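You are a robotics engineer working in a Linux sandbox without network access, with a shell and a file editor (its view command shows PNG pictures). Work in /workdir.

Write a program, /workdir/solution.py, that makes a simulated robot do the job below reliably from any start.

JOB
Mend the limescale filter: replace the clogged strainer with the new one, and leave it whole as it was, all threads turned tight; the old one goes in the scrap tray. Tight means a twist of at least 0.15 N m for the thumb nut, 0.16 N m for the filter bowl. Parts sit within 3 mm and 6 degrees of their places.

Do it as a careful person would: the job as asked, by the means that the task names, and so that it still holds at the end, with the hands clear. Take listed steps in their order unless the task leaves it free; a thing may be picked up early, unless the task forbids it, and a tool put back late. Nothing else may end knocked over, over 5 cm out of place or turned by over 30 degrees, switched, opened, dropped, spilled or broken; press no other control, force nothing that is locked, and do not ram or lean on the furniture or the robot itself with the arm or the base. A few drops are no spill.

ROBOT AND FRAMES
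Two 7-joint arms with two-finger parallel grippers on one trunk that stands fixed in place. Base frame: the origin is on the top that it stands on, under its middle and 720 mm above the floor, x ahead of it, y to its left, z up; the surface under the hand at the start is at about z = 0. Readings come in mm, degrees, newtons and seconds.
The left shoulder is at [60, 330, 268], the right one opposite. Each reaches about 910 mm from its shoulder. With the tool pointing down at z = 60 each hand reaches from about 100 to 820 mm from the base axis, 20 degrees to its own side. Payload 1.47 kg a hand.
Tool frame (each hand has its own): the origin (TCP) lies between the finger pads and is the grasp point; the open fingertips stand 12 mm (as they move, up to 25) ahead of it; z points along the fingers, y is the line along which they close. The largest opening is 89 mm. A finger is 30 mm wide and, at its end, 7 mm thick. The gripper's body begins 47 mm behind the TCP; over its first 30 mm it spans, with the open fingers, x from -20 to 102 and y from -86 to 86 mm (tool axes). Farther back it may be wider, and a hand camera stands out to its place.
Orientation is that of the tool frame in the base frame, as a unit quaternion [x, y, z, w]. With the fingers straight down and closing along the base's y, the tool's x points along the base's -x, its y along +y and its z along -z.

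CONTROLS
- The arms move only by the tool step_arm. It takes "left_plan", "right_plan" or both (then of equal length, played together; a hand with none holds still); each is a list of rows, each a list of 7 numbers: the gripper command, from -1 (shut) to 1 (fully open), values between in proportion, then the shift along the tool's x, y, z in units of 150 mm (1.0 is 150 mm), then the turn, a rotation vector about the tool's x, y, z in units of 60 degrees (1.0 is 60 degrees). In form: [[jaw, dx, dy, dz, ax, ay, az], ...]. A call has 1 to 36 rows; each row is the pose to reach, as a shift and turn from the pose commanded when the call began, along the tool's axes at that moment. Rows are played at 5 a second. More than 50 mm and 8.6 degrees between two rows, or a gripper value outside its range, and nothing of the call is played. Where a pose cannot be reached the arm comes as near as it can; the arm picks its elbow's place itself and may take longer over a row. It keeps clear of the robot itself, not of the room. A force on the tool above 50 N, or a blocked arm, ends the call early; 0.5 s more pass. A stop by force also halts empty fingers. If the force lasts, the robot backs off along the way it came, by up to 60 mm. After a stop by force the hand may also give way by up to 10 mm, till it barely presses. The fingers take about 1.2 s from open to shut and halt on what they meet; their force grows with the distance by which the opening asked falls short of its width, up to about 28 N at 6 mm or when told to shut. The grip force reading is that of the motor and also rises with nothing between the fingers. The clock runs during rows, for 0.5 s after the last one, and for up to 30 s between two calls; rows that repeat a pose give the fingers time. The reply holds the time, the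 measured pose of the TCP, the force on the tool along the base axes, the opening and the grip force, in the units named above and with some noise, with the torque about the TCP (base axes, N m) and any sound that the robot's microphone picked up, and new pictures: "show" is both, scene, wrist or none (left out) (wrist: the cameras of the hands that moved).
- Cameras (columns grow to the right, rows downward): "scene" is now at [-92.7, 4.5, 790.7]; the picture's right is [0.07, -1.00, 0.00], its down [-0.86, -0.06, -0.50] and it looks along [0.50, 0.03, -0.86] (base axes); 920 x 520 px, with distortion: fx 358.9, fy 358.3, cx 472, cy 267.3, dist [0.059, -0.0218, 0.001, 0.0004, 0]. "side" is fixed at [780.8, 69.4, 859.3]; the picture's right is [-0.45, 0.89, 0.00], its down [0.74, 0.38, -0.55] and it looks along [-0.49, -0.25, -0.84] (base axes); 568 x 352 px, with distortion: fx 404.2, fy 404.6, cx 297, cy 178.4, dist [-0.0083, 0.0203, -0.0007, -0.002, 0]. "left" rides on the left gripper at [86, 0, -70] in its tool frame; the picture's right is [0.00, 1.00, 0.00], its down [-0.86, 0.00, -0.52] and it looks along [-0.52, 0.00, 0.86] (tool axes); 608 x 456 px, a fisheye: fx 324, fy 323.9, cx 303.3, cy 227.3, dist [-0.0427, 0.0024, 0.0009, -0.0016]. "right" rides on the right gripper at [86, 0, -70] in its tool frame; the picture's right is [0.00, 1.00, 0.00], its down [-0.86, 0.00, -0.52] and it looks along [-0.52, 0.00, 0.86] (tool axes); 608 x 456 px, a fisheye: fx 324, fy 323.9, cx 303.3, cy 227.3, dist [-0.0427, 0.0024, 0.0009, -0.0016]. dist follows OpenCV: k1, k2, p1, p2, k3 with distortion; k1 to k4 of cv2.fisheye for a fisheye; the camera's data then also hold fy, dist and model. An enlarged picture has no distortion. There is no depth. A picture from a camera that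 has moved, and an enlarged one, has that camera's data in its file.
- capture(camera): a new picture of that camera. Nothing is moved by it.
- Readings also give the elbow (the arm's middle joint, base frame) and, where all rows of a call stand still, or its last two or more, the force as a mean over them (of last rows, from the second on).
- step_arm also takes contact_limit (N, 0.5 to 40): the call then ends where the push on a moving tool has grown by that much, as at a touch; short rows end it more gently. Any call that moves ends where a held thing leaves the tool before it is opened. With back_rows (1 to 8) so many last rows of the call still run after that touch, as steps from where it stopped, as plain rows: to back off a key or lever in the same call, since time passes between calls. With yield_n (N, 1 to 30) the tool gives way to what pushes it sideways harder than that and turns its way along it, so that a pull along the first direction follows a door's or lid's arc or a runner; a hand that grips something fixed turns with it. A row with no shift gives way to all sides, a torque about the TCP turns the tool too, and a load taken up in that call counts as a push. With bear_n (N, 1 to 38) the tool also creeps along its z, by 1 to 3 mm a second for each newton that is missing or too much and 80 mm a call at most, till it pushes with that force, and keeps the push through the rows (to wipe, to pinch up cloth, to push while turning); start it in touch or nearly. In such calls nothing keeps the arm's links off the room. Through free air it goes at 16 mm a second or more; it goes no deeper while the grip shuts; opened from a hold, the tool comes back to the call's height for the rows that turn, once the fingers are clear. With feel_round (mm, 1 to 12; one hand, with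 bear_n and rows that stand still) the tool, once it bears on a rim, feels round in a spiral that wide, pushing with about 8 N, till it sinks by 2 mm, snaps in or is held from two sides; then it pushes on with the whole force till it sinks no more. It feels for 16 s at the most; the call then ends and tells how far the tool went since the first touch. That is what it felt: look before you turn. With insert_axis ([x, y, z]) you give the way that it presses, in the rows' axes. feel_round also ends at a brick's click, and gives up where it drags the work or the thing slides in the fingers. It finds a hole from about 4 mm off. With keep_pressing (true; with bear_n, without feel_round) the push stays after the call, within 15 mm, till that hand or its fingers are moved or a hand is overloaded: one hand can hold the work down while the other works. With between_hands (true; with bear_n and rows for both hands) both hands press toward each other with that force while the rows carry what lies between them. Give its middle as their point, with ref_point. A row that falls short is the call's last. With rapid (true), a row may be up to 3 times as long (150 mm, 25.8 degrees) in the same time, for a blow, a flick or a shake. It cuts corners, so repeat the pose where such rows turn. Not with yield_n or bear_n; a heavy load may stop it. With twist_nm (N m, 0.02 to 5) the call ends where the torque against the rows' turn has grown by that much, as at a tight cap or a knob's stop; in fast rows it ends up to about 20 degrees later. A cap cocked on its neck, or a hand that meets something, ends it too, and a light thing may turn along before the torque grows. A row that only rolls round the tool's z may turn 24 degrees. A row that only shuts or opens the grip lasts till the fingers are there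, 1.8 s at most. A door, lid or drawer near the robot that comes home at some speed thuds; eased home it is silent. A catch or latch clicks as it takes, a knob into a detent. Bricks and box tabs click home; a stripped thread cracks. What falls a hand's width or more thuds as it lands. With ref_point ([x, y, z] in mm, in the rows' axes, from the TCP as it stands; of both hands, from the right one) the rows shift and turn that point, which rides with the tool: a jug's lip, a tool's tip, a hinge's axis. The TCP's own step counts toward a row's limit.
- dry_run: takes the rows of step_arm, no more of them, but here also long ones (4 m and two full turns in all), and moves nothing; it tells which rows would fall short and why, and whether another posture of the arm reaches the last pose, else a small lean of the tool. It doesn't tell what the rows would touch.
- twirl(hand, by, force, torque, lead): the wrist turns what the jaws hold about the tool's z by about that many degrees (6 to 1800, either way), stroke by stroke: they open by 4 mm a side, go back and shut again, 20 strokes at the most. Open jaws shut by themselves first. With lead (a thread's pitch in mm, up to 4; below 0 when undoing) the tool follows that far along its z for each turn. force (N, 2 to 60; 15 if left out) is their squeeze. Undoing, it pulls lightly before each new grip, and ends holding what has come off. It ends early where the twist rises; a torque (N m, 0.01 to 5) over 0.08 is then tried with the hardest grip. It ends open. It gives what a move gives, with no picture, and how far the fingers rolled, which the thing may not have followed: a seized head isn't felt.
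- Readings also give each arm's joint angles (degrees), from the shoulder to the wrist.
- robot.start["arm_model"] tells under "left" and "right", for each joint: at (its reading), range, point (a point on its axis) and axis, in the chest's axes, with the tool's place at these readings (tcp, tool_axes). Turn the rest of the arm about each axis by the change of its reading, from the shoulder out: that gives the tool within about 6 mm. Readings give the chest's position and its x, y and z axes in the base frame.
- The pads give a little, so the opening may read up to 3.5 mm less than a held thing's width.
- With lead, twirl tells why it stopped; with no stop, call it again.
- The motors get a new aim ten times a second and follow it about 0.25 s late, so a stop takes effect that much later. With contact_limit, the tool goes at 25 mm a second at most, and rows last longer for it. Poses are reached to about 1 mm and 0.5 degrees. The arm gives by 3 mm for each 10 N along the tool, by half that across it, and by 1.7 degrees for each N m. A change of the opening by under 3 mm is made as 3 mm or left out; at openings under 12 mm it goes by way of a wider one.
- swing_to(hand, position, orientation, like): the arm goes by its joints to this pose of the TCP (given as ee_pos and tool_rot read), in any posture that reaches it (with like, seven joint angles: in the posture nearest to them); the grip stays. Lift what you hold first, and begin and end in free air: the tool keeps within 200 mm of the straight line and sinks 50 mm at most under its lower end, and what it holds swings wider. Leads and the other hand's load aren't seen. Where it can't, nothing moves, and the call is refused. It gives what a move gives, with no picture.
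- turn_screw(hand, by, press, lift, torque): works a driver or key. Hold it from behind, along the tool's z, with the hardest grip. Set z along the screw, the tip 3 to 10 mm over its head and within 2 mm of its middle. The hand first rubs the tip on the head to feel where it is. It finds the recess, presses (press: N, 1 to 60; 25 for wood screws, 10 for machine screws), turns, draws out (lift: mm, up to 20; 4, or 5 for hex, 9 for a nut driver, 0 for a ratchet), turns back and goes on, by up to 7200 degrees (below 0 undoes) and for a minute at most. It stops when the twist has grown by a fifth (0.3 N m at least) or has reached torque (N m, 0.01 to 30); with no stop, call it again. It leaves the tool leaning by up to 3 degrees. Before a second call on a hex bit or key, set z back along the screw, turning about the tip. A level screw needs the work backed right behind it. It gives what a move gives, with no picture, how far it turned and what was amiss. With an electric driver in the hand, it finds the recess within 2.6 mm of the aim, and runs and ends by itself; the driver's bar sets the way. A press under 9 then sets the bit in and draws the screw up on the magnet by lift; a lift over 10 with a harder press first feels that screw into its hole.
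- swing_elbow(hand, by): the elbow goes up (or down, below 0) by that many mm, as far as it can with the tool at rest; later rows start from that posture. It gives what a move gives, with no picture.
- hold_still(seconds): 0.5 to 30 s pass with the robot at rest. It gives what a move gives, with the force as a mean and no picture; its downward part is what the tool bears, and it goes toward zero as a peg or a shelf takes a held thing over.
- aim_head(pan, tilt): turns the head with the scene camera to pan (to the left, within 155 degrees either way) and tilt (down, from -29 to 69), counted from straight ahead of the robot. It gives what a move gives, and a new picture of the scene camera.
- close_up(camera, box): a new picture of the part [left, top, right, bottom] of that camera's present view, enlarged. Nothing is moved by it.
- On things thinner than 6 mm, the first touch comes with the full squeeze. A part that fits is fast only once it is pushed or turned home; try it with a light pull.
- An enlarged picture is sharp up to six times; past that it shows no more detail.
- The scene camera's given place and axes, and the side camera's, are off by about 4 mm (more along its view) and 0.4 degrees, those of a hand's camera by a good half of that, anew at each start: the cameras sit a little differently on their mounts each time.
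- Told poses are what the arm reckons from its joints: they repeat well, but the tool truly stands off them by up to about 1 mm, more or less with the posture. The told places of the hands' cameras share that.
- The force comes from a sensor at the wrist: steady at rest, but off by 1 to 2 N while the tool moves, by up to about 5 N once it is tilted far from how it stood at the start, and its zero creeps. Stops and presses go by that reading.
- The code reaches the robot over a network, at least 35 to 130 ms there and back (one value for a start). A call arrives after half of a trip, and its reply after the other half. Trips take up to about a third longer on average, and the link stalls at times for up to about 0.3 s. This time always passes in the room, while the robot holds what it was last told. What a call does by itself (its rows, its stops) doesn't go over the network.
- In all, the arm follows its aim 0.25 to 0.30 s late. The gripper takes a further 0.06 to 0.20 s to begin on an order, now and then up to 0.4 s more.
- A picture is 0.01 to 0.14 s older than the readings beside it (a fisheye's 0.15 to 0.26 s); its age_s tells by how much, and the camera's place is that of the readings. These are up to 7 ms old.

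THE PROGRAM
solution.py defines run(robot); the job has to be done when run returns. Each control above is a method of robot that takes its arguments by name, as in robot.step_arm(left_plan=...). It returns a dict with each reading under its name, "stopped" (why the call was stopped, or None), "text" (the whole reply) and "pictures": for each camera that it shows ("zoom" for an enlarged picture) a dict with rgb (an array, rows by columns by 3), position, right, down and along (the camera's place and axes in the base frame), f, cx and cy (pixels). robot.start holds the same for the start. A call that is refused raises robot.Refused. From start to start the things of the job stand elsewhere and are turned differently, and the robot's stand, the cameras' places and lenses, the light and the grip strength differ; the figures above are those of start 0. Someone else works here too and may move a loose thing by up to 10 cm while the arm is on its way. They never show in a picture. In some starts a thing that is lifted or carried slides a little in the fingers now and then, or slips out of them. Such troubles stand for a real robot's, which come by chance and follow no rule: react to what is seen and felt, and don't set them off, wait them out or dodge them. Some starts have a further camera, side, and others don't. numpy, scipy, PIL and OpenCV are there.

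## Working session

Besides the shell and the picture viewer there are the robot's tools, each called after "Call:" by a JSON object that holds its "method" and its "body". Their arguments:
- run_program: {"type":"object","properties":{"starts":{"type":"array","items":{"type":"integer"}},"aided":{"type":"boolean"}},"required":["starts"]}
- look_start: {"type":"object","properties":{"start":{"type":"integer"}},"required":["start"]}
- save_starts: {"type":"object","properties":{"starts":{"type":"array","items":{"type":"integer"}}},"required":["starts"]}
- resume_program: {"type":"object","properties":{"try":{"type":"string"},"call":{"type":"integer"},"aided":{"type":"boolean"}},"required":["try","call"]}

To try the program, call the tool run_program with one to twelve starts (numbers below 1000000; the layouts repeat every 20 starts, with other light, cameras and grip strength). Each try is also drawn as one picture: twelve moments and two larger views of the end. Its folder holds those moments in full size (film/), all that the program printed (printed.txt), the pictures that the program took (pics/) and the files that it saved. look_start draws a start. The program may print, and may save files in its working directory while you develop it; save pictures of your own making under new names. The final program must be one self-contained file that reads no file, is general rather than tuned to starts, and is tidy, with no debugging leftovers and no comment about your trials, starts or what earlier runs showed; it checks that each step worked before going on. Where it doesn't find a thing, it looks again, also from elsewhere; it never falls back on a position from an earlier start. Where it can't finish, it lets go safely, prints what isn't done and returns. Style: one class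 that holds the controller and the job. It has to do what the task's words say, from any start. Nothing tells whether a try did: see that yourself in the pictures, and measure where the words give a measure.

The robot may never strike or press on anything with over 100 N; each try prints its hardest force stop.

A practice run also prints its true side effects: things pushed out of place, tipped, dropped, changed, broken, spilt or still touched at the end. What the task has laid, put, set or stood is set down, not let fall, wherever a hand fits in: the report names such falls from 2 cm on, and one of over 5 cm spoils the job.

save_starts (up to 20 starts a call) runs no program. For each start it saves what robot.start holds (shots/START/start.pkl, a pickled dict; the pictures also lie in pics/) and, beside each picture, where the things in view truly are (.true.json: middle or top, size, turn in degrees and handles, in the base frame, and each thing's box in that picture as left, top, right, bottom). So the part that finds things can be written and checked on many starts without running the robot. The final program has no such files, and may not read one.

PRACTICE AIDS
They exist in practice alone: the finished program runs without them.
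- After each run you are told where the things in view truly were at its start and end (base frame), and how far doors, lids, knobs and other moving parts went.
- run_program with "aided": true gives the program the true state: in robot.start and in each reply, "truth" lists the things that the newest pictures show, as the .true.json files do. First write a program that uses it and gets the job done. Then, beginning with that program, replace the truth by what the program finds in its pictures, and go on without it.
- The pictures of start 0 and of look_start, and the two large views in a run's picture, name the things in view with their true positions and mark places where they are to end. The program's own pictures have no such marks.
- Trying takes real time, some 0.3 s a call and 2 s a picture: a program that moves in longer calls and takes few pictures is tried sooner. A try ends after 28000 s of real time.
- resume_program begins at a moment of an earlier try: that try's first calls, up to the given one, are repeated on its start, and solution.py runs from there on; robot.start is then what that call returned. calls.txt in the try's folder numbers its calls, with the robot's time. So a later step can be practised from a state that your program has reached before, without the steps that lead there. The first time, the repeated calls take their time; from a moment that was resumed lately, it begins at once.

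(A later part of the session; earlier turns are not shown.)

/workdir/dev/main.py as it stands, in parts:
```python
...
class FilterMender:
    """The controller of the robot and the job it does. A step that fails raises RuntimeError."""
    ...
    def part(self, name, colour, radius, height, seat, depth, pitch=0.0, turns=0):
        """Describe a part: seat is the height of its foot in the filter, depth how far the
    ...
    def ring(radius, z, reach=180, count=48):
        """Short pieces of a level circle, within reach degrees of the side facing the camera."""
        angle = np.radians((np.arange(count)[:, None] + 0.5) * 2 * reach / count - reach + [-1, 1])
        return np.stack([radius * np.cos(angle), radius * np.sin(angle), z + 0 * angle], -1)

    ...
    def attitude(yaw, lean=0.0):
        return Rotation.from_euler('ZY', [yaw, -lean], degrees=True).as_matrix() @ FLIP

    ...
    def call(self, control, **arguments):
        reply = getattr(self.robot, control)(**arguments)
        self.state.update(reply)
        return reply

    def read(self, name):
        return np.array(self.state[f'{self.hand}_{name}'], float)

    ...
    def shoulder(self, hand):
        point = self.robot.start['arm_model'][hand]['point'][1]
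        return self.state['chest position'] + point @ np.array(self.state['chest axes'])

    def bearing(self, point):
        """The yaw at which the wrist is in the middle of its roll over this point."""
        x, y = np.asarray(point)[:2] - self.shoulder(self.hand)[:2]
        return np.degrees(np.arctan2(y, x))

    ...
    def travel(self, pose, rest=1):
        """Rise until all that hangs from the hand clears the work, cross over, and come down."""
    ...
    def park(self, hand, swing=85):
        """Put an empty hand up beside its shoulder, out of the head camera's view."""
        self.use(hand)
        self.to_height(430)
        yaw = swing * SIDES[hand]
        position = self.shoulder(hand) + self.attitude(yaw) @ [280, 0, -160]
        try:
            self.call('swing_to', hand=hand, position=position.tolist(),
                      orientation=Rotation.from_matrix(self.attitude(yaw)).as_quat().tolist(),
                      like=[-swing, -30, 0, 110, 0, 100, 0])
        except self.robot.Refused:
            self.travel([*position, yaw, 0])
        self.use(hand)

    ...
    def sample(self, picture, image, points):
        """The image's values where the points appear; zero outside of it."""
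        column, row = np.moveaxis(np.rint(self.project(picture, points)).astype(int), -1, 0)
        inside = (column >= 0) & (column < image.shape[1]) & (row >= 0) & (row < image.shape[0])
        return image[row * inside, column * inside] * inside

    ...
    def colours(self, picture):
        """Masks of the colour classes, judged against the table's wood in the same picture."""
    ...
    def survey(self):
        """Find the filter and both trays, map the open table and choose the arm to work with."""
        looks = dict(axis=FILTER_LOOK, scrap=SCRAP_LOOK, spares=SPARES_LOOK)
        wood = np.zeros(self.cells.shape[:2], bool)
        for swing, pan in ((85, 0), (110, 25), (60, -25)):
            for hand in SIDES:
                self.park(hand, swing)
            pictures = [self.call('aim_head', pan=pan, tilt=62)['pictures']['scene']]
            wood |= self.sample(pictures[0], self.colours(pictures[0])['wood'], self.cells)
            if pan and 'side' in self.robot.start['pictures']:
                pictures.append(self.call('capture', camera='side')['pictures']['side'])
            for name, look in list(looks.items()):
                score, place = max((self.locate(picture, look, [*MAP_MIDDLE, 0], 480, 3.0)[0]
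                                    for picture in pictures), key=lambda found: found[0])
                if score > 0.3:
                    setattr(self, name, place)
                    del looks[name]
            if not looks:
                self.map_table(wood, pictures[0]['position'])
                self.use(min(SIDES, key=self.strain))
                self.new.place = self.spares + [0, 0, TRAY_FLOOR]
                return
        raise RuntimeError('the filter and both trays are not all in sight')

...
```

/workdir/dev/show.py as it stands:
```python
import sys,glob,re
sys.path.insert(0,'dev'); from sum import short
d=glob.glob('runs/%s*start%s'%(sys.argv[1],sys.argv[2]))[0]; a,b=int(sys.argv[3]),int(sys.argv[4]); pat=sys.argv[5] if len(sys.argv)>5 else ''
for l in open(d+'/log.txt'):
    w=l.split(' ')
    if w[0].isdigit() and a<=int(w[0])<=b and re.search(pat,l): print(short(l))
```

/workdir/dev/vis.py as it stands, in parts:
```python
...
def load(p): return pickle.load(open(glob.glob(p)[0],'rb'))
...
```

```bash
cd /workdir; for s in 1 2 5 8 10; do echo "== $s"; n=$(grep -n -m1 -E 'TROUBLE|END' runs/011_start$s/log.txt | cut -d: -f1); sed -n "$((n>5?n-4:1)),$((n))p" runs/011_start$s/log.txt | grep -v FIT | cut -c1-330; done; python dev/sum.py 011 | grep -v 'fell short'
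```

```text
== 1
135 H carbon cartridge [-0.,-0.7,19.6,-0.2]
137 M travel<set_down t238 [158.3,145.6,189.9,78.2,0.] F [0.4,0.1,0.1] Mz 0.01 g 42.5 el [20.,-239.,549.] 
137 TROUBLE RuntimeError('the arm fell short of its pose')
== 2
1 M park<survey t1 [316.9,44.7,429.6,-180.1,0.] F [-0.1,-0.2,-0.3] Mz -0.01 g 88.9 el [40.,345.,565.] 
2 M park<survey t5 [83.3,608.6,427.7,85.1,0.2] F [0.,-0.1,-0.2] Mz -0.01 g 88.9 el [41.,210.,540.] 
3 M park<survey t7 [665.,-329.2,396.4,180.1,-0.1] F [0.5,-0.1,0.] Mz 0.00 g 88.9 el [304.,-333.,438.] 
4 M withdraw t8 [664.8,-329.3,396.4,180.1,-0.1] F [0.2,-0.2,0.2] Mz 0.00 g 88.9 el [303.,-336.,440.] 
END t8 filhe [357.,-98.,60.,-42.,0.] newst [161.,84.,16.,-33.,0.] spadi [357.,-98.,60.,-42.,0.] carca [357.,-98.,75.,-42.,0.] sofca [357.,-98.,97.,-42.,0.] thunu [357.,-98.,114.,-42.,0.] filbo [357.,-98.,84.,-42.,0.] clost [357.,-98.,45.,-42.,0.] filsc [463.,-213.,5.,-55.,0.] scrtr [463.,-213.,13.,-55.,0.] limfi [483.,106.,133.,
== 5
13 M calibrate<run_step t29 [215.4,126.7,229.9,71.3,0.1] F [0.,0.1,0.2] Mz -0.01 g 88.8 el [91.,-272.,558.] 
15 M calibrate<run_step t31 [215.7,126.7,229.8,116.,0.2] F [-0.1,-0.1,0.2] Mz 0.00 g 88.8 el [92.,-272.,558.] 
15 TROUBLE RuntimeError('the arm fell short of its pose')
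== 8
5 LOC survey hole 0.58 [266.,312.,0.] 0.15 [-130.,27.,0.]
5 STEP calibrate t11
6 M travel<calibrate t17 [238.5,142.6,226.2,69.6,-0.3] F [0.,-0.4,0.] Mz 0.01 g 88.8 el [120.,-257.,550.] 
7 M travel<calibrate t19 [238.4,142.9,225.5,-50.9,0.1] F [0.2,-0.1,-0.4] Mz 0.01 g 88.8 el [111.,-254.,551.] 
7 TROUBLE RuntimeError('the arm fell short of its pose')
== 10
52 M travel<set_down t94 [250.,-246.,259.5,78.6,0.3] F [0.2,0.8,-0.8] Mz 0.00 g 35.7 el [1.,89.,432.] 
53 M travel<set_down t96 [250.1,-245.5,259.9,-45.4,-0.] F [0.,-0.2,-0.7] Mz 0.00 g 35.7 el [20.,111.,465.] 
53 TROUBLE RuntimeError('the arm fell short of its pose')
== runs/011_start1
   22 CAL right [-4.6,2.1,4.5,-0.,-0.1,-0.] 100.21 [244.8,147.2,0.] | calibrate t11
   114 SLIDE thumb nut [0.7,-1.1,22.2,-0.5] | lay_aside thumb 
== runs/011_start2
== runs/011_start3
   22 CAL right [0.2,1.8,-0.3,-0.1,0.,-0.] 100.16 [372.9,-112.6,0.] | calibrate t12
   187 MOVED new strainer [373.,-113.,50.,-71.,0.] [373.,-113.,45.,-70.,0.] | refit new strain
   207 SLIDE spacer disc [-1.5,-0.1,18.2,-0.2] | refit spacer dis
== runs/011_start4
== runs/011_start5
== runs/011_start6
   22 CAL right [-1.7,2.3,1.3,-0.1,-0.,-0.] 97.94 [233.1,133.,0.] | calibrate t11
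   123 TROUBLE RuntimeError('the softener cartridge is not seen in the fingers') | lay_aside soften
== runs/011_start7
   22 CAL right [-3.1,0.3,3.2,-0.3,-0.1,-0.] 100.22 [325.4,-33.8,0.] | calibrate t12
   54 SLIDE filter bowl [0.3,0.5,76.2,-0.5] | lay_aside filter
   107 SLIDE thumb nut [1.,0.4,18.9,-0.3] | lay_aside thumb 
   183 MOVED new strainer [325.,-33.,49.,-67.,1.] [325.,-33.,45.,-67.,0.] | refit new strain
   212 TROUBLE RuntimeError('the carbon cartridge is not seen in the fingers') | refit carbon car
   224 TROUBLE RuntimeError('the carbon cartridge is not seen in the fingers') | refit carbon car
   236 TROUBLE RuntimeError('the carbon cartridge is not seen in the fingers') | refit carbon car
   248 TROUBLE RuntimeError('the carbon cartridge is not seen in the fingers') | refit carbon car
   260 TROUBLE RuntimeError('the carbon cartridge is not seen in the fingers') | refit carbon car
   272 TROUBLE RuntimeError('the carbon cartridge is not seen in the fingers') | refit carbon car
== runs/011_start8
   23 CAL right [-0.7,1.9,-0.3,0.2,-0.,-0.] 99.35 [231.9,139.5,0.] | calibrate t20
   109 MOVED thumb nut [195.,13.,169.,143.,0.] [194.,15.,6.,48.,1.] | lay_aside thumb 
   109 TROUBLE RuntimeError('the thumb nut slipped out of the fingers') | lay_aside thumb 
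   162 SLIDE spacer disc [0.1,-0.5,25.4,0.] | lay_aside spacer
== runs/011_start9
== runs/011_start10
   22 CAL left [1.7,1.2,1.6,0.1,0.,-0.] 100.98 [295.1,-75.8,0.] | calibrate t12
== runs/011_start11
   22 CAL right [-0.6,1.8,3.3,0.1,-0.,-0.] 100.51 [312.9,-90.3,0.] | calibrate t11
   183 MOVED new strainer [313.,-90.,49.,-77.,0.] [313.,-90.,45.,-77.,0.] | refit new strain
== runs/011_start12
   22 CAL right [-1.5,-1.9,1.6,0.1,-0.,0.] 100.32 [381.,-80.,0.] | calibrate t12
   125 TROUBLE RuntimeError('the softener cartridge is not seen in the fingers') | lay_aside soften
   137 TROUBLE RuntimeError('the softener cartridge is not seen in the fingers') | lay_aside soften
   149 TROUBLE RuntimeError('the softener cartridge is not seen in the fingers') | lay_aside soften
   161 TROUBLE RuntimeError('the softener cartridge is not seen in the fingers') | lay_aside soften
   173 TROUBLE RuntimeError('the softener cartridge is not seen in the fingers') | lay_aside soften
   185 TROUBLE RuntimeError('the softener cartridge is not seen in the fingers') | lay_aside soften
```

```bash
cd /workdir && python dev/show.py 011 7 205 212 'FIT|REJ'; python dev/show.py 011 12 121 125 'FIT|REJ'; python dev/show.py 011 6 123 123 'FIT|REJ'; python dev/show.py 011 8 106 122; ls runs/011_start7/pics | head -8; ls runs/011_start7/pics | wc -l; grep -n "def " dev/vis.py
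```

```text
212 FIT sight_held carbon cartridge match 0.79 [280.4,90.2,56.7] tilt [-0.,0.3] err [0.4,0.2,-0.3]
212 REJECT carbon cartridge
212 FIT sight_held carbon cartridge match 0.79 [280.4,90.2,56.7] tilt [0.,0.3] err [0.4,0.2,-0.3]
212 REJECT carbon cartridge
121 FIT sight_held softener cartridge match 0.85 [380.3,-79.7,149.5] tilt [0.,0.4] err [0.3,0.3,-0.5]
121 FIT sight_held softener cartridge match 0.85 [380.2,-79.7,149.4] tilt [0.,0.5] err [0.2,0.3,-0.6]
125 FIT sight_held softener cartridge match 0.88 [255.4,-50.2,56.8] tilt [0.,0.1] err [0.4,-0.2,-0.2]
125 REJECT softener cartridge
125 FIT sight_held softener cartridge match 0.88 [255.4,-50.2,56.8] tilt [-0.,0.2] err [0.4,-0.2,-0.2]
125 REJECT softener cartridge
123 FIT sight_held softener cartridge match 0.87 [320.8,40.3,57.1] tilt [-0.,-0.3] err [-0.2,-0.7,0.1]
123 REJECT softener cartridge
123 FIT sight_held softener cartridge match 0.87 [320.8,40.2,57.1] tilt [0.,-0.3] err [-0.2,-0.8,0.1]
123 REJECT softener cartridge
106 M take<lay_aside t192 [232.,139.7,154.1,219.9,-0.1] F [0.,0.1,0.1] Mz 0.01 g 28.
107 FIT sight_held thumb nut match 0.79 [230.6,138.3,137.9] tilt [0.,-0.8] err [0.6,-0.7,-1.1]
107 FIT sight_held thumb nut match 0.78 [231.1,138.8,137.3] tilt [-0.,-0.5] err [1.1,-0.2,-1.7]
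108 M travel<set_down t194 [195.9,13.3,189.9,218.6,-0.3] F [-0.1,0.1,0.2] Mz 0.01 g 28.
109 M travel<set_down t196 [196.,13.7,189.8,128.6,0.] F [0.1,0.3,0.1] Mz 0.01 g 0. STOP the held thing left the to
109 MOVED thumb nut [195.,13.,169.,143.,0.] [194.,15.,6.,48.,1.]
109 TROUBLE RuntimeError('the thumb nut slipped out of the fingers')
110 M set_jaws<release t198 [196.,13.7,189.7,128.6,0.] F [0.,0.,0.1] Mz 0.01 g 41.2
111 M recover t198 [196.,13.7,189.7,128.6,0.] F [-0.1,0.1,0.1] Mz 0.00 g 41.2
111 STEP lay_aside thumb nut t198
112 M travel<hover t201 [196.5,13.7,76.9,128.,-0.1] F [0.1,0.1,0.2] Mz 0.01 g 44.
113 FIT hover thumb nut match 0.97 [194.,15.4,11.2] tilt [0.,0.] err [0.,0.4,-0.8]
114 M travel<grasp t203 [193.3,15.2,189.8,128.9,-0.1] F [0.1,0.,0.2] Mz 0.01 g 44.
115 M travel<grasp t205 [193.7,15.7,189.4,-66.2,0.2] F [-0.1,0.1,0.1] Mz 0.00 g 44.
116 M travel<grasp t207 [194.4,15.5,63.6,-66.1,-0.1] F [0.2,0.3,0.3] Mz 0.02 g 44.
117 M grasp<take t208 [194.4,15.6,44.,-66.,-0.1] F [0.,0.2,0.2] Mz 0.02 g 44.
118 M grasp<take t210 [194.2,15.8,24.9,-66.,-0.1] F [-0.1,-0.1,0.2] Mz 0.02 g 44.
119 M set_jaws<shut_on t211 [194.1,15.7,24.9,-66.,-0.1] F [-0.1,0.,0.2] Mz 0.02 g 28.8
120 M take<lay_aside t213 [194.1,15.8,60.3,-66.,-0.1] F [0.,0.1,0.] Mz 0.01 g 28.8
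120 H thumb nut [0.7,0.5,19.3,-0.1]
121 FIT sight_held thumb nut match 0.90 [194.3,15.6,46.2] tilt [0.,-0.1] err [0.3,0.6,-0.8]
121 FIT sight_held thumb nut match 0.90 [194.3,15.5,46.3] tilt [-0.,-0.1] err [0.3,0.5,-0.7]
122 M set_down<lay_aside t215 [195.2,15.1,34.,-66.5,0.] F [-0.1,0.,0.] Mz 0.02 g 28.8
000_left.json
000_left.png
000_right.json
000_right.png
000_scene.json
000_scene.png
000_side.json
000_side.png
104
2:def load(p): return pickle.load(open(glob.glob(p)[0],'rb'))
3:def T(d,n):
6:def project(pic, points):
16:def rect(pic,c,z,half,res,img=None):
24:def edge_gaps(pic):
36:def arc(r,z,a0=0,a1=360,n=60,depth=0,phase=0):
40:def view_frame(pic,o):
43:def place(c,o,Fr,q):
47:def dists(pic,curves):
55:def fit(pic,o,model,bounds,Fr=None,pop=200,it=45,seed=0):
58:    def D(q): return dists(pic,[place(c,o,Fr,q) for c in model(q)])*mm
59:    def cost(q):
66:def draw(pic,cs,txt='',S=480):
73:def sheet(ims,cols,out='v/a.png'):
77:def corrected(pic,R,m):
82:def calibrate(views,z,F):
83:    def res(u):
88:def ring(r,z,a0=0,a1=360,n=40):
91:def lobes(r,z,reach=180):
96:def flanks(r,z0,z1,n=8):
99:def place2(M,o,Fr,q):
102:def dists2(pic,S):
107:def fit2(pic,o,model,bounds,Fr=None,pop=150,it=50,seed=0):
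110:    def S(q): return place2(np.array([model(u[6:]) for u in q.T]) if callable(model) else model,o,Fr,q)
111:    def cost(q):
```

```bash
cd /workdir && ls runs/011_start7/pics | sed -n 9,20p | tr '\n' ' '; cat > dev/rec.py <<'E'
import pickle,glob,os,sys,numpy as np,cv2
from types import SimpleNamespace as NS
sys.path.insert(0,'/workdir/dev')
import main
from main import *
from PIL import Image
np.set_printoptions(precision=2,suppress=True,linewidth=200)
def recs(d):
    files=sorted(f for f in glob.glob(d+'/pics/*.png') if not os.path.basename(f).startswith('000'))
    f=open(d+'/rec.pkl','rb')
    while True:
        try: r=pickle.load(f)
        except EOFError: return
        r['d']=d; r['file']=files[r['pic']['n']-1] if r['pic']['n']<=len(files) else None
        yield r
def pic(r): return {**r['pic'],'rgb':np.array(Image.open(r['file']).convert('RGB'))}
def mender(r):
    m=FilterMender(NS(start={'chest position':[0,0,268]})); m.scale=r['scale']; m.bare=r['bare']; m.axis=r['axis']; return m
def tile(img,txt='',S=300):
    h,w=img.shape[:2]; k=S/max(h,w); im=np.zeros((S,S,3),np.uint8); s=cv2.resize(img,(int(w*k),int(h*k)),interpolation=cv2.INTER_AREA); im[:s.shape[0],:s.shape[1]]=s
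    for i,t in enumerate(txt.split('\n')):
        cv2.putText(im,t,(3,13+14*i),0,0.42,(0,0,0),3); cv2.putText(im,t,(3,13+14*i),0,0.42,(255,255,0),1)
    return im
def sheet(ims,cols,out='v/a.png'):
    ims=ims+[ims[0]*0]*(-len(ims)%cols); Image.fromarray(np.vstack([np.hstack(ims[i:i+cols]) for i in range(0,len(ims),cols)])).save(out)
E
cat > /tmp/c1.py <<'E'
import sys; sys.path.insert(0,'dev')
from rec import *
S={};ims=[]
for d in sorted(glob.glob('runs/01[01]_*')):
    last=None
    for r in recs(d):
        if r['kind']!='fit' or r['name']=='filter head' or r['result']['match']<0.6 or (r['file'],r['name'])==last: continue
        last=(r['file'],r['name'])
        m=mender(r);p=pic(r);part=[q for q in m.parts if q.name==r['name']][0]
        face=r['result']['point']+m.ring(part.radius*0.7,0,140)[:,0]
        sh=m.sample(p,m.colours(p)[part.colour],face).mean()
        rgb=np.median([m.sample(p,p['rgb'][...,k],face) for k in range(3)],axis=1)
        S.setdefault(part.name,[]).append((sh,rgb,r['who'][9:],d[-7:],r['file']))
for n,v in S.items():
    v.sort(key=lambda x:x[0]); print(n,len(v),[round(x[0],2).item() for x in v[:12]])
    for x in v[:2]: ims.append(tile(np.array(Image.open(x[4]).convert('RGB')),'%s %s %.2f\n%s'%(x[3],x[2],x[0],x[1]),250))
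sheet(ims,5)
E
python /tmp/c1.py
```

```text
006_scene.json 006_scene.png 011_right.json 011_right.png 014_zoom.json 014_zoom.png 017_zoom.json 017_zoom.png 019_zoom.json 019_zoom.png 022_zoom.json 022_zoom.png filter bowl 116 [0.35, 0.38, 0.44, 0.44, 0.54, 0.58, 0.6, 0.71, 0.73, 0.73, 0.77, 0.77]
thumb nut 38 [0.0, 0.0, 0.9, 0.96, 1.0, 1.0, 1.0, 1.0, 1.0, 1.0, 1.0, 1.0]
softener cartridge 48 [0.0, 0.0, 0.0, 0.0, 0.0, 0.0, 0.29, 0.31, 0.35, 0.46, 0.46, 0.46]
carbon cartridge 42 [0.0, 0.04, 0.06, 0.06, 0.06, 0.08, 0.35, 0.35, 0.48, 0.5, 0.5, 0.54]
spacer disc 30 [0.4, 0.56, 0.75, 0.77, 0.85, 0.9, 0.9, 0.92, 0.92, 0.94, 0.94, 0.94]
clogged strainer 10 [1.0, 1.0, 1.0, 1.0, 1.0, 1.0, 1.0, 1.0, 1.0, 1.0]
new strainer 16 [0.88, 0.88, 0.9, 0.94, 0.96, 0.98, 1.0, 1.0, 1.0, 1.0, 1.0, 1.0]
```

View /workdir/v/a.png

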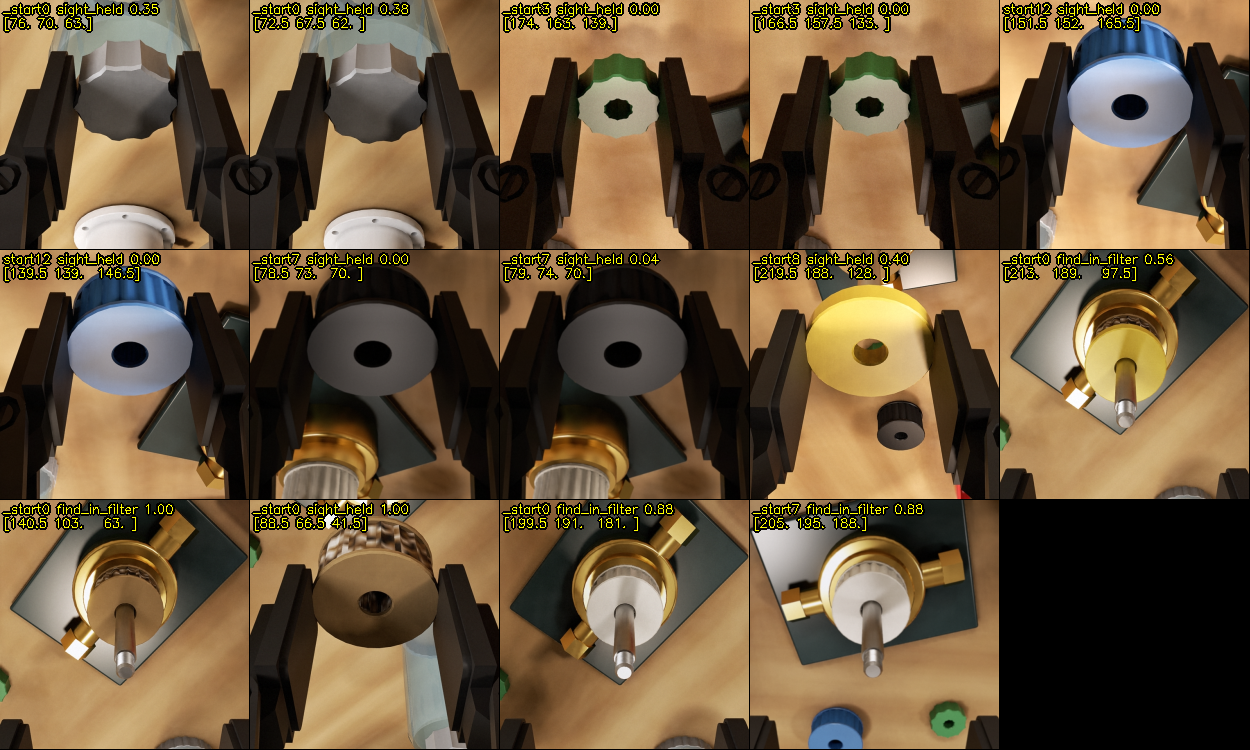

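```bash
cd /workdir && cat > dev/exp9.py <<'E'
import re, pickle
def run(robot):
    m = FilterMender(robot); f = open('log.txt', 'w')
    def dry(poses):
        origin, axes = m.command; rows, last = [], np.zeros(3)
        for pose in poses:
            pose = np.array(pose, float)
            turn = Rotation.from_matrix(axes.T @ m.attitude(*pose[3:])).as_rotvec(degrees=True)
            if np.linalg.norm(turn - last) > 180: turn -= 360 * turn / np.linalg.norm(turn)
            last = turn
            rows.append(np.r_[0.2, (pose[:3] - origin) @ axes / 150, turn / 60].tolist())
        return robot.dry_run(**{m.hand + '_plan': rows})
    m.park('left'); m.park('right')
    m.travel([280, 60, 230, m.bearing([280, 60]), 0])
    first = True
    for name, r, z, like in (('now', 280, 428, [-85, -30, 0, 110, 0, 100, 0]), ('upright', 400, 400, [-85, 0, 0, 80, 0, 100, 0])):
        yaw = 85; p = m.shoulder('left') + m.attitude(yaw) @ [r, 0, 268 - z]
        rep = m.call('swing_to', hand='left', position=p.tolist(), orientation=Rotation.from_matrix(m.attitude(yaw)).as_quat().tolist(), like=like)
        print(name, rep['left_joint angles'], rep['left_elbow'], file=f)
        for x, y, z in ((215, 126, 230), (215, 126, 135), (244, 305, 190), (244, 305, 40), (190, 150, 135), (160, 146, 40), (165, 40, 40), (165, 40, 190), (120, 0, 40), (80, 0, 40), (290, -330, 30), (250, -330, 30)):
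            b = m.bearing([x, y])
            for sgn in (1, -1):
                rep = dry([[x, y, z, b + sgn * k, 0] for k in range(0, 171, 10)])
                if first: print({k: v for k, v in rep.items() if k != 'truth'}, file=f); first = False
                print(name, (x, y, z), 'bearing %.0f' % b, sgn, '|', rep['text'][:260].replace('\n', ' / '), file=f)
    m.call('aim_head', pan=0, tilt=62)
    print(robot.start['arm_model']['left'], file=f)
E
cat dev/main.py dev/exp9.py > solution.py
```

```text
(no output)
```

Call:
{"method": "run_program", "body": {"starts": [5], "aided": true}}

```text
start 5: the program ran to its end; ended at 22 s after 56 calls; force stops 0; side effects: none; picture: runs/012_start5/film.png
truly, at the start (base frame, mm): filter head middle [214.0, 126.0, 60.0], turned -78.0 degrees; new strainer middle [255.0, 308.0, 16.0], turned -71.0 degrees; spacer disc middle [214.0, 126.0, 60.0], turned -78.0 degrees; carbon cartridge middle [214.0, 126.0, 75.0], turned -78.0 degrees; softener cartridge middle [214.0, 126.0, 97.0], turned -78.0 degrees; thumb nut middle [214.0, 126.0, 114.0], turned -78.0 degrees; filter bowl middle [214.0, 126.0, 84.0], turned -78.0 degrees; clogged strainer middle [214.0, 126.0, 45.0], turned -78.0 degrees; filter scrap tray top [279.0, -137.0, 5.0], turned -99.0 degrees; limescale filter leaflet middle [519.0, 116.0, 133.0], turned -88.0 degrees; spares tray middle [255.0, 308.0, 8.0], turned -71.0 degrees; scrap tray middle [279.0, -137.0, 13.0], turned -99.0 degrees
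truly, at the end (base frame, mm): filter head middle [214.0, 126.0, 60.0], turned -78.0 degrees; new strainer middle [255.0, 308.0, 16.0], turned -71.0 degrees; spacer disc middle [214.0, 126.0, 60.0], turned -78.0 degrees; carbon cartridge middle [214.0, 126.0, 75.0], turned -78.0 degrees; softener cartridge middle [214.0, 126.0, 97.0], turned -78.0 degrees; thumb nut middle [214.0, 126.0, 114.0], turned -78.0 degrees; filter bowl middle [214.0, 126.0, 84.0], turned -78.0 degrees; clogged strainer middle [214.0, 126.0, 45.0], turned -78.0 degrees; filter scrap tray top [279.0, -137.0, 5.0], turned -99.0 degrees; limescale filter leaflet middle [519.0, 116.0, 133.0], turned -88.0 degrees; scrap tray middle [279.0, -137.0, 13.0], turned -99.0 degrees; spares tray middle [255.0, 308.0, 8.0], turned -71.0 degrees
```

```bash
cd /workdir && head -2 runs/012_start5/log.txt | cut -c1-1500; tail -n +3 runs/012_start5/log.txt | sed 's/right hand would fall short/SHORT/; s/bearing //' | cut -c1-190 | head -52; tail -1 runs/012_start5/log.txt | cut -c1-400
```

```text
now [-81.6, -34.2, -2.1, 114.4, -1.1, 99.5, 1.5] [40.1, 210.0, 539.9]
{'stopped': None, 'text': 'right hand would fall short: row 6, 7, 8, 9, 10, 11, 12, 13, 14, 15, 16, 17, 18 (row 6: the arm would meet the other arm; short by 0.0 mm and 5.0 degrees; another posture of the arm reaches the last pose)', 'right hand would fall short': 'row 6, 7, 8, 9, 10, 11, 12, 13, 14, 15, 16, 17, 18 (row 6: the arm would meet the other arm; short by 0.0 mm and 5.0 degrees; another posture of the arm reaches the last pose)', 'pictures': {}}
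now (215, 126, 230) 71 1 | SHORT: row 6, 7, 8, 9, 10, 11, 12, 13, 14, 15, 16, 17, 18 (row 6: the arm would meet the other arm; short by 0.0 mm and 5.0 degrees; another posture of the arm rea
now (215, 126, 230) 71 -1 | every row is in reach
now (215, 126, 135) 71 1 | every row is in reach
now (215, 126, 135) 71 -1 | every row is in reach
now (244, 305, 190) 74 1 | SHORT: row 1, 2, 3, 4, 5, 6, 7, 8, 9, 10, 11, 12, 13, 14, 15, 16, 17, 18 (row 1: the arm would meet the other arm; short by 78.0 mm and 4.0 degrees; no clear postu
now (244, 305, 190) 74 -1 | SHORT: row 1, 2, 3, 4, 5, 6, 7, 8, 9, 10, 11, 12, 13, 14, 15, 16, 17, 18 (row 1: the arm would meet the other arm; short by 78.0 mm and 4.0 degrees; no clear post
now (244, 305, 40) 74 1 | every row is in reach
now (244, 305, 40) 74 -1 | SHORT: row 18 (row 18: the arm would meet the other arm; short by 0.0 mm and 5.0 degrees; another posture of the arm reaches the last pose)
now (190, 150, 135) 75 1 | every row is in reach
now (190, 150, 135) 75 -1 | every row is in reach
now (160, 146, 40) 78 1 | every row is in reach
now (160, 146, 40) 78 -1 | every row is in reach
now (165, 40, 40) 74 1 | every row is in reach
now (165, 40, 40) 74 -1 | every row is in reach
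now (165, 40, 190) 74 1 | every row is in reach
now (165, 40, 190) 74 -1 | every row is in reach
now (120, 0, 40) 80 1 | SHORT: row 11, 12, 13, 14, 15, 16, 17, 18 (row 11: the arm would meet the robot's body; short by 0.0 mm and 11.0 degrees; another posture of the arm reaches the last 
now (120, 0, 40) 80 -1 | every row is in reach
now (80, 0, 40) 87 1 | SHORT: row 1, 2, 3, 4, 5, 6, 7, 8, 9, 10, 11, 12, 13, 14, 15, 16, 17, 18 (row 1: the arm would meet the robot's body; short by 34.0 mm and 3.0 degrees; no clear postur
now (80, 0, 40) 87 -1 | SHORT: row 1, 2, 3, 4, 5, 6, 7, 8, 9, 10, 11, 12, 13, 14, 15, 16, 17, 18 (row 1: the arm would meet the robot's body; short by 34.0 mm and 3.0 degrees; no clear postu
now (290, -330, 30) 0 1 | every row is in reach
now (290, -330, 30) 0 -1 | every row is in reach
now (250, -330, 30) 0 1 | SHORT: row 1 (row 1: the arm would meet the robot's body; short by 24.0 mm and 3.0 degrees; another posture of the arm reaches the last pose)
now (250, -330, 30) 0 -1 | SHORT: row 1, 16, 17, 18 (row 1: the arm would meet the robot's body; short by 24.0 mm and 3.0 degrees; another posture of the arm reaches the last pose)
upright [-79.8, -13.5, -4.4, 102.9, -0.9, 90.6, 0.9] [53.0, 313.2, 564.9]
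upright (215, 126, 230) 71 1 | every row is in reach
upright (215, 126, 230) 71 -1 | every row is in reach
upright (215, 126, 135) 71 1 | every row is in reach
upright (215, 126, 135) 71 -1 | every row is in reach
upright (244, 305, 190) 74 1 | SHORT: row 1, 2, 3, 4, 5, 6, 7, 8, 9, 10, 11, 12, 13, 14, 15, 16, 17, 18 (row 1: the arm would meet the other arm; short by 70.0 mm and 4.0 degrees; no clear p
upright (244, 305, 190) 74 -1 | SHORT: row 1, 2, 3, 4, 5, 6, 7, 8, 9, 10, 11, 12, 13, 14, 15, 16, 17, 18 (row 1: the arm would meet the other arm; short by 70.0 mm and 4.0 degrees; no clear 
upright (244, 305, 40) 74 1 | every row is in reach
upright (244, 305, 40) 74 -1 | every row is in reach
upright (190, 150, 135) 75 1 | every row is in reach
upright (190, 150, 135) 75 -1 | every row is in reach
upright (160, 146, 40) 78 1 | every row is in reach
upright (160, 146, 40) 78 -1 | every row is in reach
upright (165, 40, 40) 74 1 | every row is in reach
upright (165, 40, 40) 74 -1 | every row is in reach
upright (165, 40, 190) 74 1 | every row is in reach
upright (165, 40, 190) 74 -1 | every row is in reach
upright (120, 0, 40) 80 1 | SHORT: row 11, 12, 13, 14, 15, 16, 17, 18 (row 11: the arm would meet the robot's body; short by 0.0 mm and 11.0 degrees; another posture of the arm reaches the l
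upright (120, 0, 40) 80 -1 | every row is in reach
upright (80, 0, 40) 87 1 | SHORT: row 1, 2, 3, 4, 5, 6, 7, 8, 9, 10, 11, 12, 13, 14, 15, 16, 17, 18 (row 1: the arm would meet the robot's body; short by 34.0 mm and 3.0 degrees; no clear po
upright (80, 0, 40) 87 -1 | SHORT: row 1, 2, 3, 4, 5, 6, 7, 8, 9, 10, 11, 12, 13, 14, 15, 16, 17, 18 (row 1: the arm would meet the robot's body; short by 34.0 mm and 3.0 degrees; no clear p
upright (290, -330, 30) 0 1 | every row is in reach
upright (290, -330, 30) 0 -1 | every row is in reach
upright (250, -330, 30) 0 1 | SHORT: row 1 (row 1: the arm would meet the robot's body; short by 24.0 mm and 3.0 degrees; another posture of the arm reaches the last pose)
upright (250, -330, 30) 0 -1 | SHORT: row 1, 16, 17, 18 (row 1: the arm would meet the robot's body; short by 24.0 mm and 3.0 degrees; another posture of the arm reaches the last pose)
{'at': [-29.05, -15.82, 6.52, 120.22, 1.84, 75.49, 156.8], 'range': [[-175.0, 175.0], [-116.0, 118.0], [-175.0, 175.0], [-3.0, 181.0], [-175.0, 175.0], [-95.0, 178.0], [-175.0, 175.0]], 'poi
{'at': [-29.05, -15.82, 6.52, 120.22, 1.84, 75.49, 156.8], 'range': [[-175.0, 175.0], [-116.0, 118.0], [-175.0, 175.0], [-3.0, 181.0], [-175.0, 175.0], [-95.0, 178.0], [-175.0, 175.0]], 'point': [[60.0, 330.0, 0.0], [60.0, 330.0, 0.0], [-9.8, 291.2, 281.9], [36.9, 310.4, 296.2], [360.5, 446.5, 285.4], [360.5, 446.5, 285.4], [430.3, 476.5, 188.5]], 'axis': [[0.0, 0.0, -1.0], [-0.4855, 0.8742, 0.0],
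```

```bash
cd /workdir && cat > dev/exp9.py <<'E'
import re, pickle
def run(robot):
    m = FilterMender(robot); f = open('log.txt', 'w')
    def dry(poses):
        origin, axes = m.command; rows, last = [], np.zeros(3)
        for pose in poses:
            pose = np.array(pose, float)
            turn = Rotation.from_matrix(axes.T @ m.attitude(*pose[3:])).as_rotvec(degrees=True)
            if np.linalg.norm(turn - last) > 180: turn -= 360 * turn / np.linalg.norm(turn)
            last = turn
            rows.append(np.r_[0.28, (pose[:3] - origin) @ axes / 150, turn / 60].tolist())
        return robot.dry_run(**{m.hand + '_plan': rows})
    m.park('left'); m.park('right'); m.opening = 57
    m.travel([330, 160, 230, m.bearing([330, 160]), 0])
    def scan(name, S, dirs, zs, start):
        for way in dirs:
            u = m.attitude(way)[:2, 0]; b = m.bearing(S + 200 * u)
            rolls = range(-150, 151, 30)
            print(name, 'dir', way, 'rel', ' '.join('%4d' % ((b + r - way) % 360 - 180) for r in rolls), file=f)
            for z in zs:
                out = []
                for roll in rolls:
                    t = dry([[*(S + (start - 5 * k) * u), z, b + roll, 0] for k in range(36)])['text']
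                    k = re.search(r'row (\d+)', t)
                    out.append(start - 5 * (int(k[1]) - 2) if k else 0)
                print('   z %3d          ' % z, ' '.join('%4d' % o for o in out), file=f); f.flush()
    for name, yaw, r, z, like in (('upright', 85, 400, 400, [-85, 0, 0, 80, 0, 100, 0]), ('fwd45', 45, 280, 428, [-45, -30, 0, 110, 0, 100, 0])):
        p = m.shoulder('left') + m.attitude(yaw) @ [r, 0, 268 - z]
        rep = m.call('swing_to', hand='left', position=p.tolist(), orientation=Rotation.from_matrix(m.attitude(yaw)).as_quat().tolist(), like=like)
        print(name, rep['left_joint angles'], rep['left_elbow'], file=f)
        scan(name, m.shoulder('left')[:2], (-8, -50), (40, 90, 130, 160, 190, 230, 260), 310)
        m.call('aim_head', pan=0, tilt=62)
    scan('pole', np.zeros(2), (10,), (40, 190, 260), 240)
E
cat dev/main.py dev/exp9.py > solution.py
```

```text
(no output)
```

Call:
{"method": "run_program", "body": {"starts": [5], "aided": true}}

```text
start 5: the program ran to its end; ended at 42 s after 350 calls; force stops 0; side effects: none; picture: runs/013_start5/film.png
truly, at the start (base frame, mm): filter head middle [214.0, 126.0, 60.0], turned -78.0 degrees; new strainer middle [255.0, 308.0, 16.0], turned -71.0 degrees; spacer disc middle [214.0, 126.0, 60.0], turned -78.0 degrees; carbon cartridge middle [214.0, 126.0, 75.0], turned -78.0 degrees; softener cartridge middle [214.0, 126.0, 97.0], turned -78.0 degrees; thumb nut middle [214.0, 126.0, 114.0], turned -78.0 degrees; filter bowl middle [214.0, 126.0, 84.0], turned -78.0 degrees; clogged strainer middle [214.0, 126.0, 45.0], turned -78.0 degrees; filter scrap tray top [279.0, -137.0, 5.0], turned -99.0 degrees; limescale filter leaflet middle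 [519.0, 116.0, 133.0], turned -88.0 degrees; spares tray middle [255.0, 308.0, 8.0], turned -71.0 degrees; scrap tray middle [279.0, -137.0, 13.0], turned -99.0 degrees
truly, at the end (base frame, mm): filter head middle [214.0, 126.0, 60.0], turned -78.0 degrees; new strainer middle [255.0, 308.0, 16.0], turned -71.0 degrees; spacer disc middle [214.0, 126.0, 60.0], turned -78.0 degrees; carbon cartridge middle [214.0, 126.0, 75.0], turned -78.0 degrees; softener cartridge middle [214.0, 126.0, 97.0], turned -78.0 degrees; thumb nut middle [214.0, 126.0, 114.0], turned -78.0 degrees; filter bowl middle [214.0, 126.0, 84.0], turned -78.0 degrees; clogged strainer middle [214.0, 126.0, 45.0], turned -78.0 degrees; filter scrap tray top [279.0, -137.0, 5.0], turned -99.0 degrees; limescale filter leaflet middle [519.0, 116.0, 133.0], turned -88.0 degrees; spares tray middle [255.0, 308.0, 8.0], turned -71.0 degrees; scrap tray middle [279.0, -137.0, 13.0], turned -99.0 degrees
```

```bash
cd /workdir && cat runs/013_start5/log.txt
```

```text
upright [-79.8, -13.5, -4.4, 102.7, -0.9, 90.8, 0.9] [53.1, 314.0, 565.0]
upright dir -8 rel  110  140  170 -159 -129  -99  -69  -39   -9   20   50
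   z  40            205  205  200  195  195  195  195  195  195  195  195
   z  90            210  205  200  200  195  195  195  195  195  195  195
   z 130            205  205  200  195  195  195  195  190  220  210  190
   z 160            200  195  200  200  190  195  195  190  245  235  190
   z 190            205  190  200  200  185  210  205  195  250  240  190
   z 230            210  185  200  200  185  215  210  190  250  245  190
   z 260            315  315  315  315  315  315  315  315  315  315  315
upright dir -50 rel  155 -174 -144 -114  -84  -54  -24    5   35   65   95
   z  40            140  145  140  150  150  140  170  175  140  150  150
   z  90            170  170  170  170  170  170  170  175  170  170  170
   z 130            170  170  170  170  170  170  185  175  170  175  170
   z 160            170  170  170  175  175  185  210  190  170  170  170
   z 190            170  170  170  185  190  185  220  200  175  175  170
   z 230            190  190  175  185  185  190  225  215  180  185  180
   z 260            190  190  180  195  185  190  235  240  180  190  185
fwd45 [-43.2, -33.9, -1.0, 114.2, -0.6, 99.8, 0.7] [-28.1, 248.0, 540.1]
fwd45 dir -8 rel  110  140  170 -159 -129  -99  -69  -39   -9   20   50
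   z  40            205  200  200  195  190  190  190  190  190  190  190
   z  90            185  185  185  180  180  175  175  175  180  175  175
   z 130            160  160  155  165  165  150  155  155  170  185  175
   z 160            160  155  155  165  165  150  155  160  195  215  190
   z 190            180  170  160  165  165  160  180  170  200  220  195
   z 230            180  170  140  140  140  165  180  170  180  200  185
   z 260            315  315  315  315  315  315  315  315  315  315  315
fwd45 dir -50 rel  155 -174 -144 -114  -84  -54  -24    5   35   65   95
   z  40            185  185  185  180  180  185  185  185  185  185  180
   z  90            185  185  180  190  190  180  185  185  185  185  180
   z 130            195  195  185  190  195  190  205  215  180  185  185
   z 160            195  200  195  190  195  190  230  245  195  190  190
   z 190            195  200  200  205  210  195  235  250  215  205  210
   z 230            195  200  200  205  220  200  220  250  230  205  215
   z 260            180  190  190  195  220  205  200  240  225  195  220
pole dir 10 rel   89  119  149  179 -150 -120  -90  -60  -30    0   29
   z  40            110   95   80   70   80   95  110   95   80  120   80
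   z 190              0    0    0    0    0    0    0    0    0   85    0
   z 260              0    0    0    0    0    0    0    0    0    0    0
```

```bash
cd /workdir && for s in 3 11 7; do echo == $s; python dev/show.py 011 $s 160 400 'STEP refit|M lower_onto|is_tight|STOP the torque|FIT sight_axis<lower|FIT sight_held' | awk '/FIT/{k=$1" "$3; if(k!=p){p=k;next}} {print}' | sed 's/lower_onto_filter<refit/L/; s/sight_axis<lower_onto_filter filter head/AX/; s/ F \[.*\] Mz/ Mz/; s/tilt \[[-0.]*,/t[/' | awk '/sight_held/{if(!a)next; a=0} /AX/{a=1} {print}' | cut -c1-110 | head -44; done
```

```text
== 3
174 STEP refit new strainer t311
183 FIT AX match 0.68 [373.4,-112.5,0.] t[-0.] err [0.4,0.5,0.]
185 M L t330 [373.1,-111.9,160.4,34.6,0.1] Mz 0.01 g 41.
186 M L t334 [373.1,-112.5,74.6,34.6,0.1] Mz 0.00 g 41.
190 STEP refit spacer disc t339
203 FIT AX match 0.84 [373.1,-112.2,0.] t[0.] err [0.1,0.8,0.]
205 M L t363 [372.9,-112.,149.4,34.9,0.3] Mz 0.01 g 43.9
206 M L t365 [373.7,-111.4,132.6,34.9,0.3] Mz 0.00 g 43.9 STOP the force on the tool chan
207 M L t374 [373.3,-112.3,78.2,35.1,0.2] Mz -0.01 g 43.6 STOP it sank and bears again, o
208 M L t375 [373.4,-112.3,78.2,35.,0.2] Mz 0.00 g 43.6
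212 STEP refit carbon cartridge t380
225 FIT AX match 0.80 [373.,-112.6,0.] t[0.] err [-0.,0.4,0.]
227 M L t403 [373.,-112.7,152.1,34.8,-0.1] Mz 0.01 g 42.1
228 M L t407 [373.1,-112.,93.5,34.8,-0.1] Mz 0.00 g 42.1 STOP the force on the tool chan
232 STEP refit softener cartridge t411
241 FIT AX match 0.66 [373.5,-112.5,0.] t[0.] err [0.5,0.5,0.]
243 M L t431 [373.4,-111.9,154.1,34.7,-0.2] Mz 0.02 g 42.5
244 M L t433 [374.7,-111.9,137.6,34.7,-0.2] Mz 0.01 g 42.5 STOP the force on the tool chan
245 M L t439 [373.5,-112.2,115.9,34.7,0.5] Mz 0.00 g 42.1 STOP it sank and bears again, o
246 M L t440 [373.8,-112.1,115.9,34.7,0.5] Mz 0.01 g 42.1 STOP the force on the tool chan
250 STEP refit thumb nut t444
264 FIT AX match 0.60 [373.2,-112.3,0.] t[-0.] err [0.2,0.7,0.]
266 M L t469 [373.,-111.8,151.1,34.6,0.] Mz 0.00 g 28.1
267 M L t471 [373.7,-111.7,146.5,34.6,0.] Mz 0.00 g 28.1 STOP the force on the tool chan
268 M L t477 [372.9,-112.2,142.6,34.6,-0.7] Mz 0.00 g 28.1 STOP it sank and bears again, o
269 M L t478 [372.9,-112.2,142.6,34.6,-0.7] Mz 0.00 g 28.1 STOP the force on the tool chan
299 M is_tight<tighten t556 [373.1,-112.6,134.1,-35.2,0.1] Mz 0.34 g 28.1
300 M is_tight<tighten t557 [373.1,-112.6,134.1,-38.,0.1] Mz 0.37 g 28.1
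306 STEP refit filter bowl t563
315 FIT AX match 0.52 [373.1,-112.5,0.] t[-0.] err [0.1,0.5,0.]
317 M L t580 [372.6,-112.7,251.5,34.7,0.] Mz 0.01 g 35.3
318 M L t584 [372.5,-112.5,160.4,34.7,-0.] Mz 0.02 g 35.3 STOP the force on the tool chan
337 M is_tight<tighten t632 [373.,-112.5,153.2,160.5,-0.2] Mz 0.29 g 35.6
338 M is_tight<tighten t633 [373.,-112.5,153.2,157.7,-0.2] Mz 0.30 g 35.6
== 11
170 STEP refit new strainer t295
179 FIT AX match 0.60 [312.9,-90.,0.] t[0.] err [-0.1,-0.,0.]
181 M L t313 [313.5,-90.3,159.6,43.4,0.] Mz -0.01 g 42.5
182 M L t317 [313.,-89.4,74.3,43.4,0.] Mz 0.00 g 42.5
186 STEP refit spacer disc t321
199 FIT AX match 0.80 [313.4,-90.,0.] t[0.] err [0.4,-0.,0.]
201 M L t345 [313.8,-89.3,148.4,43.6,-0.1] Mz 0.00 g 43.6
202 M L t349 [314.,-89.4,80.9,43.6,0.1] Mz 0.00 g 43.6 STOP the force on the tool chan
206 STEP refit carbon cartridge t353
215 FIT AX match 0.66 [313.3,-89.6,0.] t[0.] err [0.3,0.4,0.]
217 M L t371 [313.9,-89.5,154.1,43.7,0.1] Mz 0.00 g 41.9
218 M L t374 [314.2,-89.1,94.2,43.2,-0.1] Mz -0.01 g 41.9 STOP the force on the tool chan
222 STEP refit softener cartridge t378
231 FIT AX match 0.64 [313.2,-89.7,0.] t[0.] err [0.2,0.3,0.]
233 M L t395 [312.3,-90.,153.3,43.5,0.1] Mz -0.01 g 41.9
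234 M L t398 [313.3,-89.7,116.4,43.5,-0.2] Mz 0.01 g 41.9 STOP the force on the tool chan
238 STEP refit thumb nut t402
247 FIT AX match 0.56 [313.4,-89.9,0.] t[0.] err [0.4,0.1,0.]
249 M L t418 [313.5,-89.6,150.1,43.3,-0.1] Mz 0.00 g 28.8
250 M L t419 [314.1,-89.2,145.7,43.5,-0.] Mz -0.01 g 28.8 STOP the force on the tool chan
251 M L t425 [313.1,-89.7,142.1,43.5,-0.3] Mz -0.01 g 28.8 STOP it sank and bears again, o
252 M L t426 [313.2,-89.7,142.1,43.5,-0.3] Mz 0.00 g 28.8 STOP the force on the tool chan
282 M is_tight<tighten t501 [312.6,-89.6,132.8,-39.,0.1] Mz 0.22 g 28.8
283 M is_tight<tighten t502 [312.6,-89.5,132.9,-41.9,0.] Mz 0.25 g 28.8
284 M is_tight<tighten t503 [312.5,-89.4,132.8,-44.9,0.] Mz 0.25 g 28.8
290 STEP refit filter bowl t509
299 FIT AX match 0.50 [312.8,-90.4,0.] t[0.] err [-0.2,-0.4,0.]
301 M L t525 [312.8,-90.6,252.7,43.4,-0.1] Mz 0.01 g 35.6
302 M L t529 [314.1,-90.8,163.3,43.4,0.] Mz 0.01 g 35.6 STOP the force on the tool chan
303 M L t535 [313.5,-89.3,161.1,43.4,-0.7] Mz -0.02 g 35.6 STOP it sank and bears again, o
304 M L t536 [313.5,-89.3,161.1,43.4,-0.6] Mz -0.01 g 35.6 STOP the force on the tool chan
323 M is_tight<tighten t584 [311.9,-90.,154.1,171.6,-0.2] Mz 0.28 g 35.6
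324 M is_tight<tighten t585 [311.9,-90.,154.1,168.4,-0.2] Mz 0.30 g 35.6
== 7
170 STEP refit new strainer t297
179 FIT AX match 0.60 [325.7,-33.,0.] t[-0.] err [0.7,1.,0.]
181 M L t315 [324.8,-32.9,161.2,48.3,0.1] Mz 0.01 g 42.6
182 M L t320 [325.8,-33.,75.,47.8,-0.2] Mz 0.02 g 42.6
186 STEP refit spacer disc t324
195 FIT AX match 0.74 [325.5,-33.7,0.] t[-0.] err [0.5,0.3,0.]
197 M L t343 [325.4,-34.3,148.2,48.4,0.] Mz 0.02 g 42.9
198 M L t347 [325.3,-33.7,80.5,48.4,0.] Mz 0.02 g 42.9 STOP the force on the tool chan
202 STEP refit carbon cartridge t351
217 STEP refit carbon cartridge t376
229 STEP refit carbon cartridge t396
241 STEP refit carbon cartridge t415
253 STEP refit carbon cartridge t435
265 STEP refit carbon cartridge t455
```

```bash
cd /workdir && python - <<'E'
s=open('dev/exp9.py').read()
a=s.index("    for name, yaw, r, z, like in")
s=s[:a]+'''    for name, yaw, r, z, like in (('flip', 85, 320, 428, [110, 28, 165, 110, 0, 100, 0]),):
        p = m.shoulder('left') + m.attitude(yaw) @ [r, 0, 268 - z]
        rep = m.call('swing_to', hand='left', position=p.tolist(), orientation=Rotation.from_matrix(m.attitude(yaw)).as_quat().tolist(), like=like)
        print(name, rep['time'], rep['left_joint angles'], rep['left_elbow'], file=f)
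        scan(name, m.shoulder('left')[:2], (-3, -50), (40, 90, 130, 190, 230), 300)
        m.call('aim_head', pan=0, tilt=62)
'''
open('dev/exp9.py','w').write(s)
E
cat dev/main.py dev/exp9.py > solution.py
```

```text
(no output)
```

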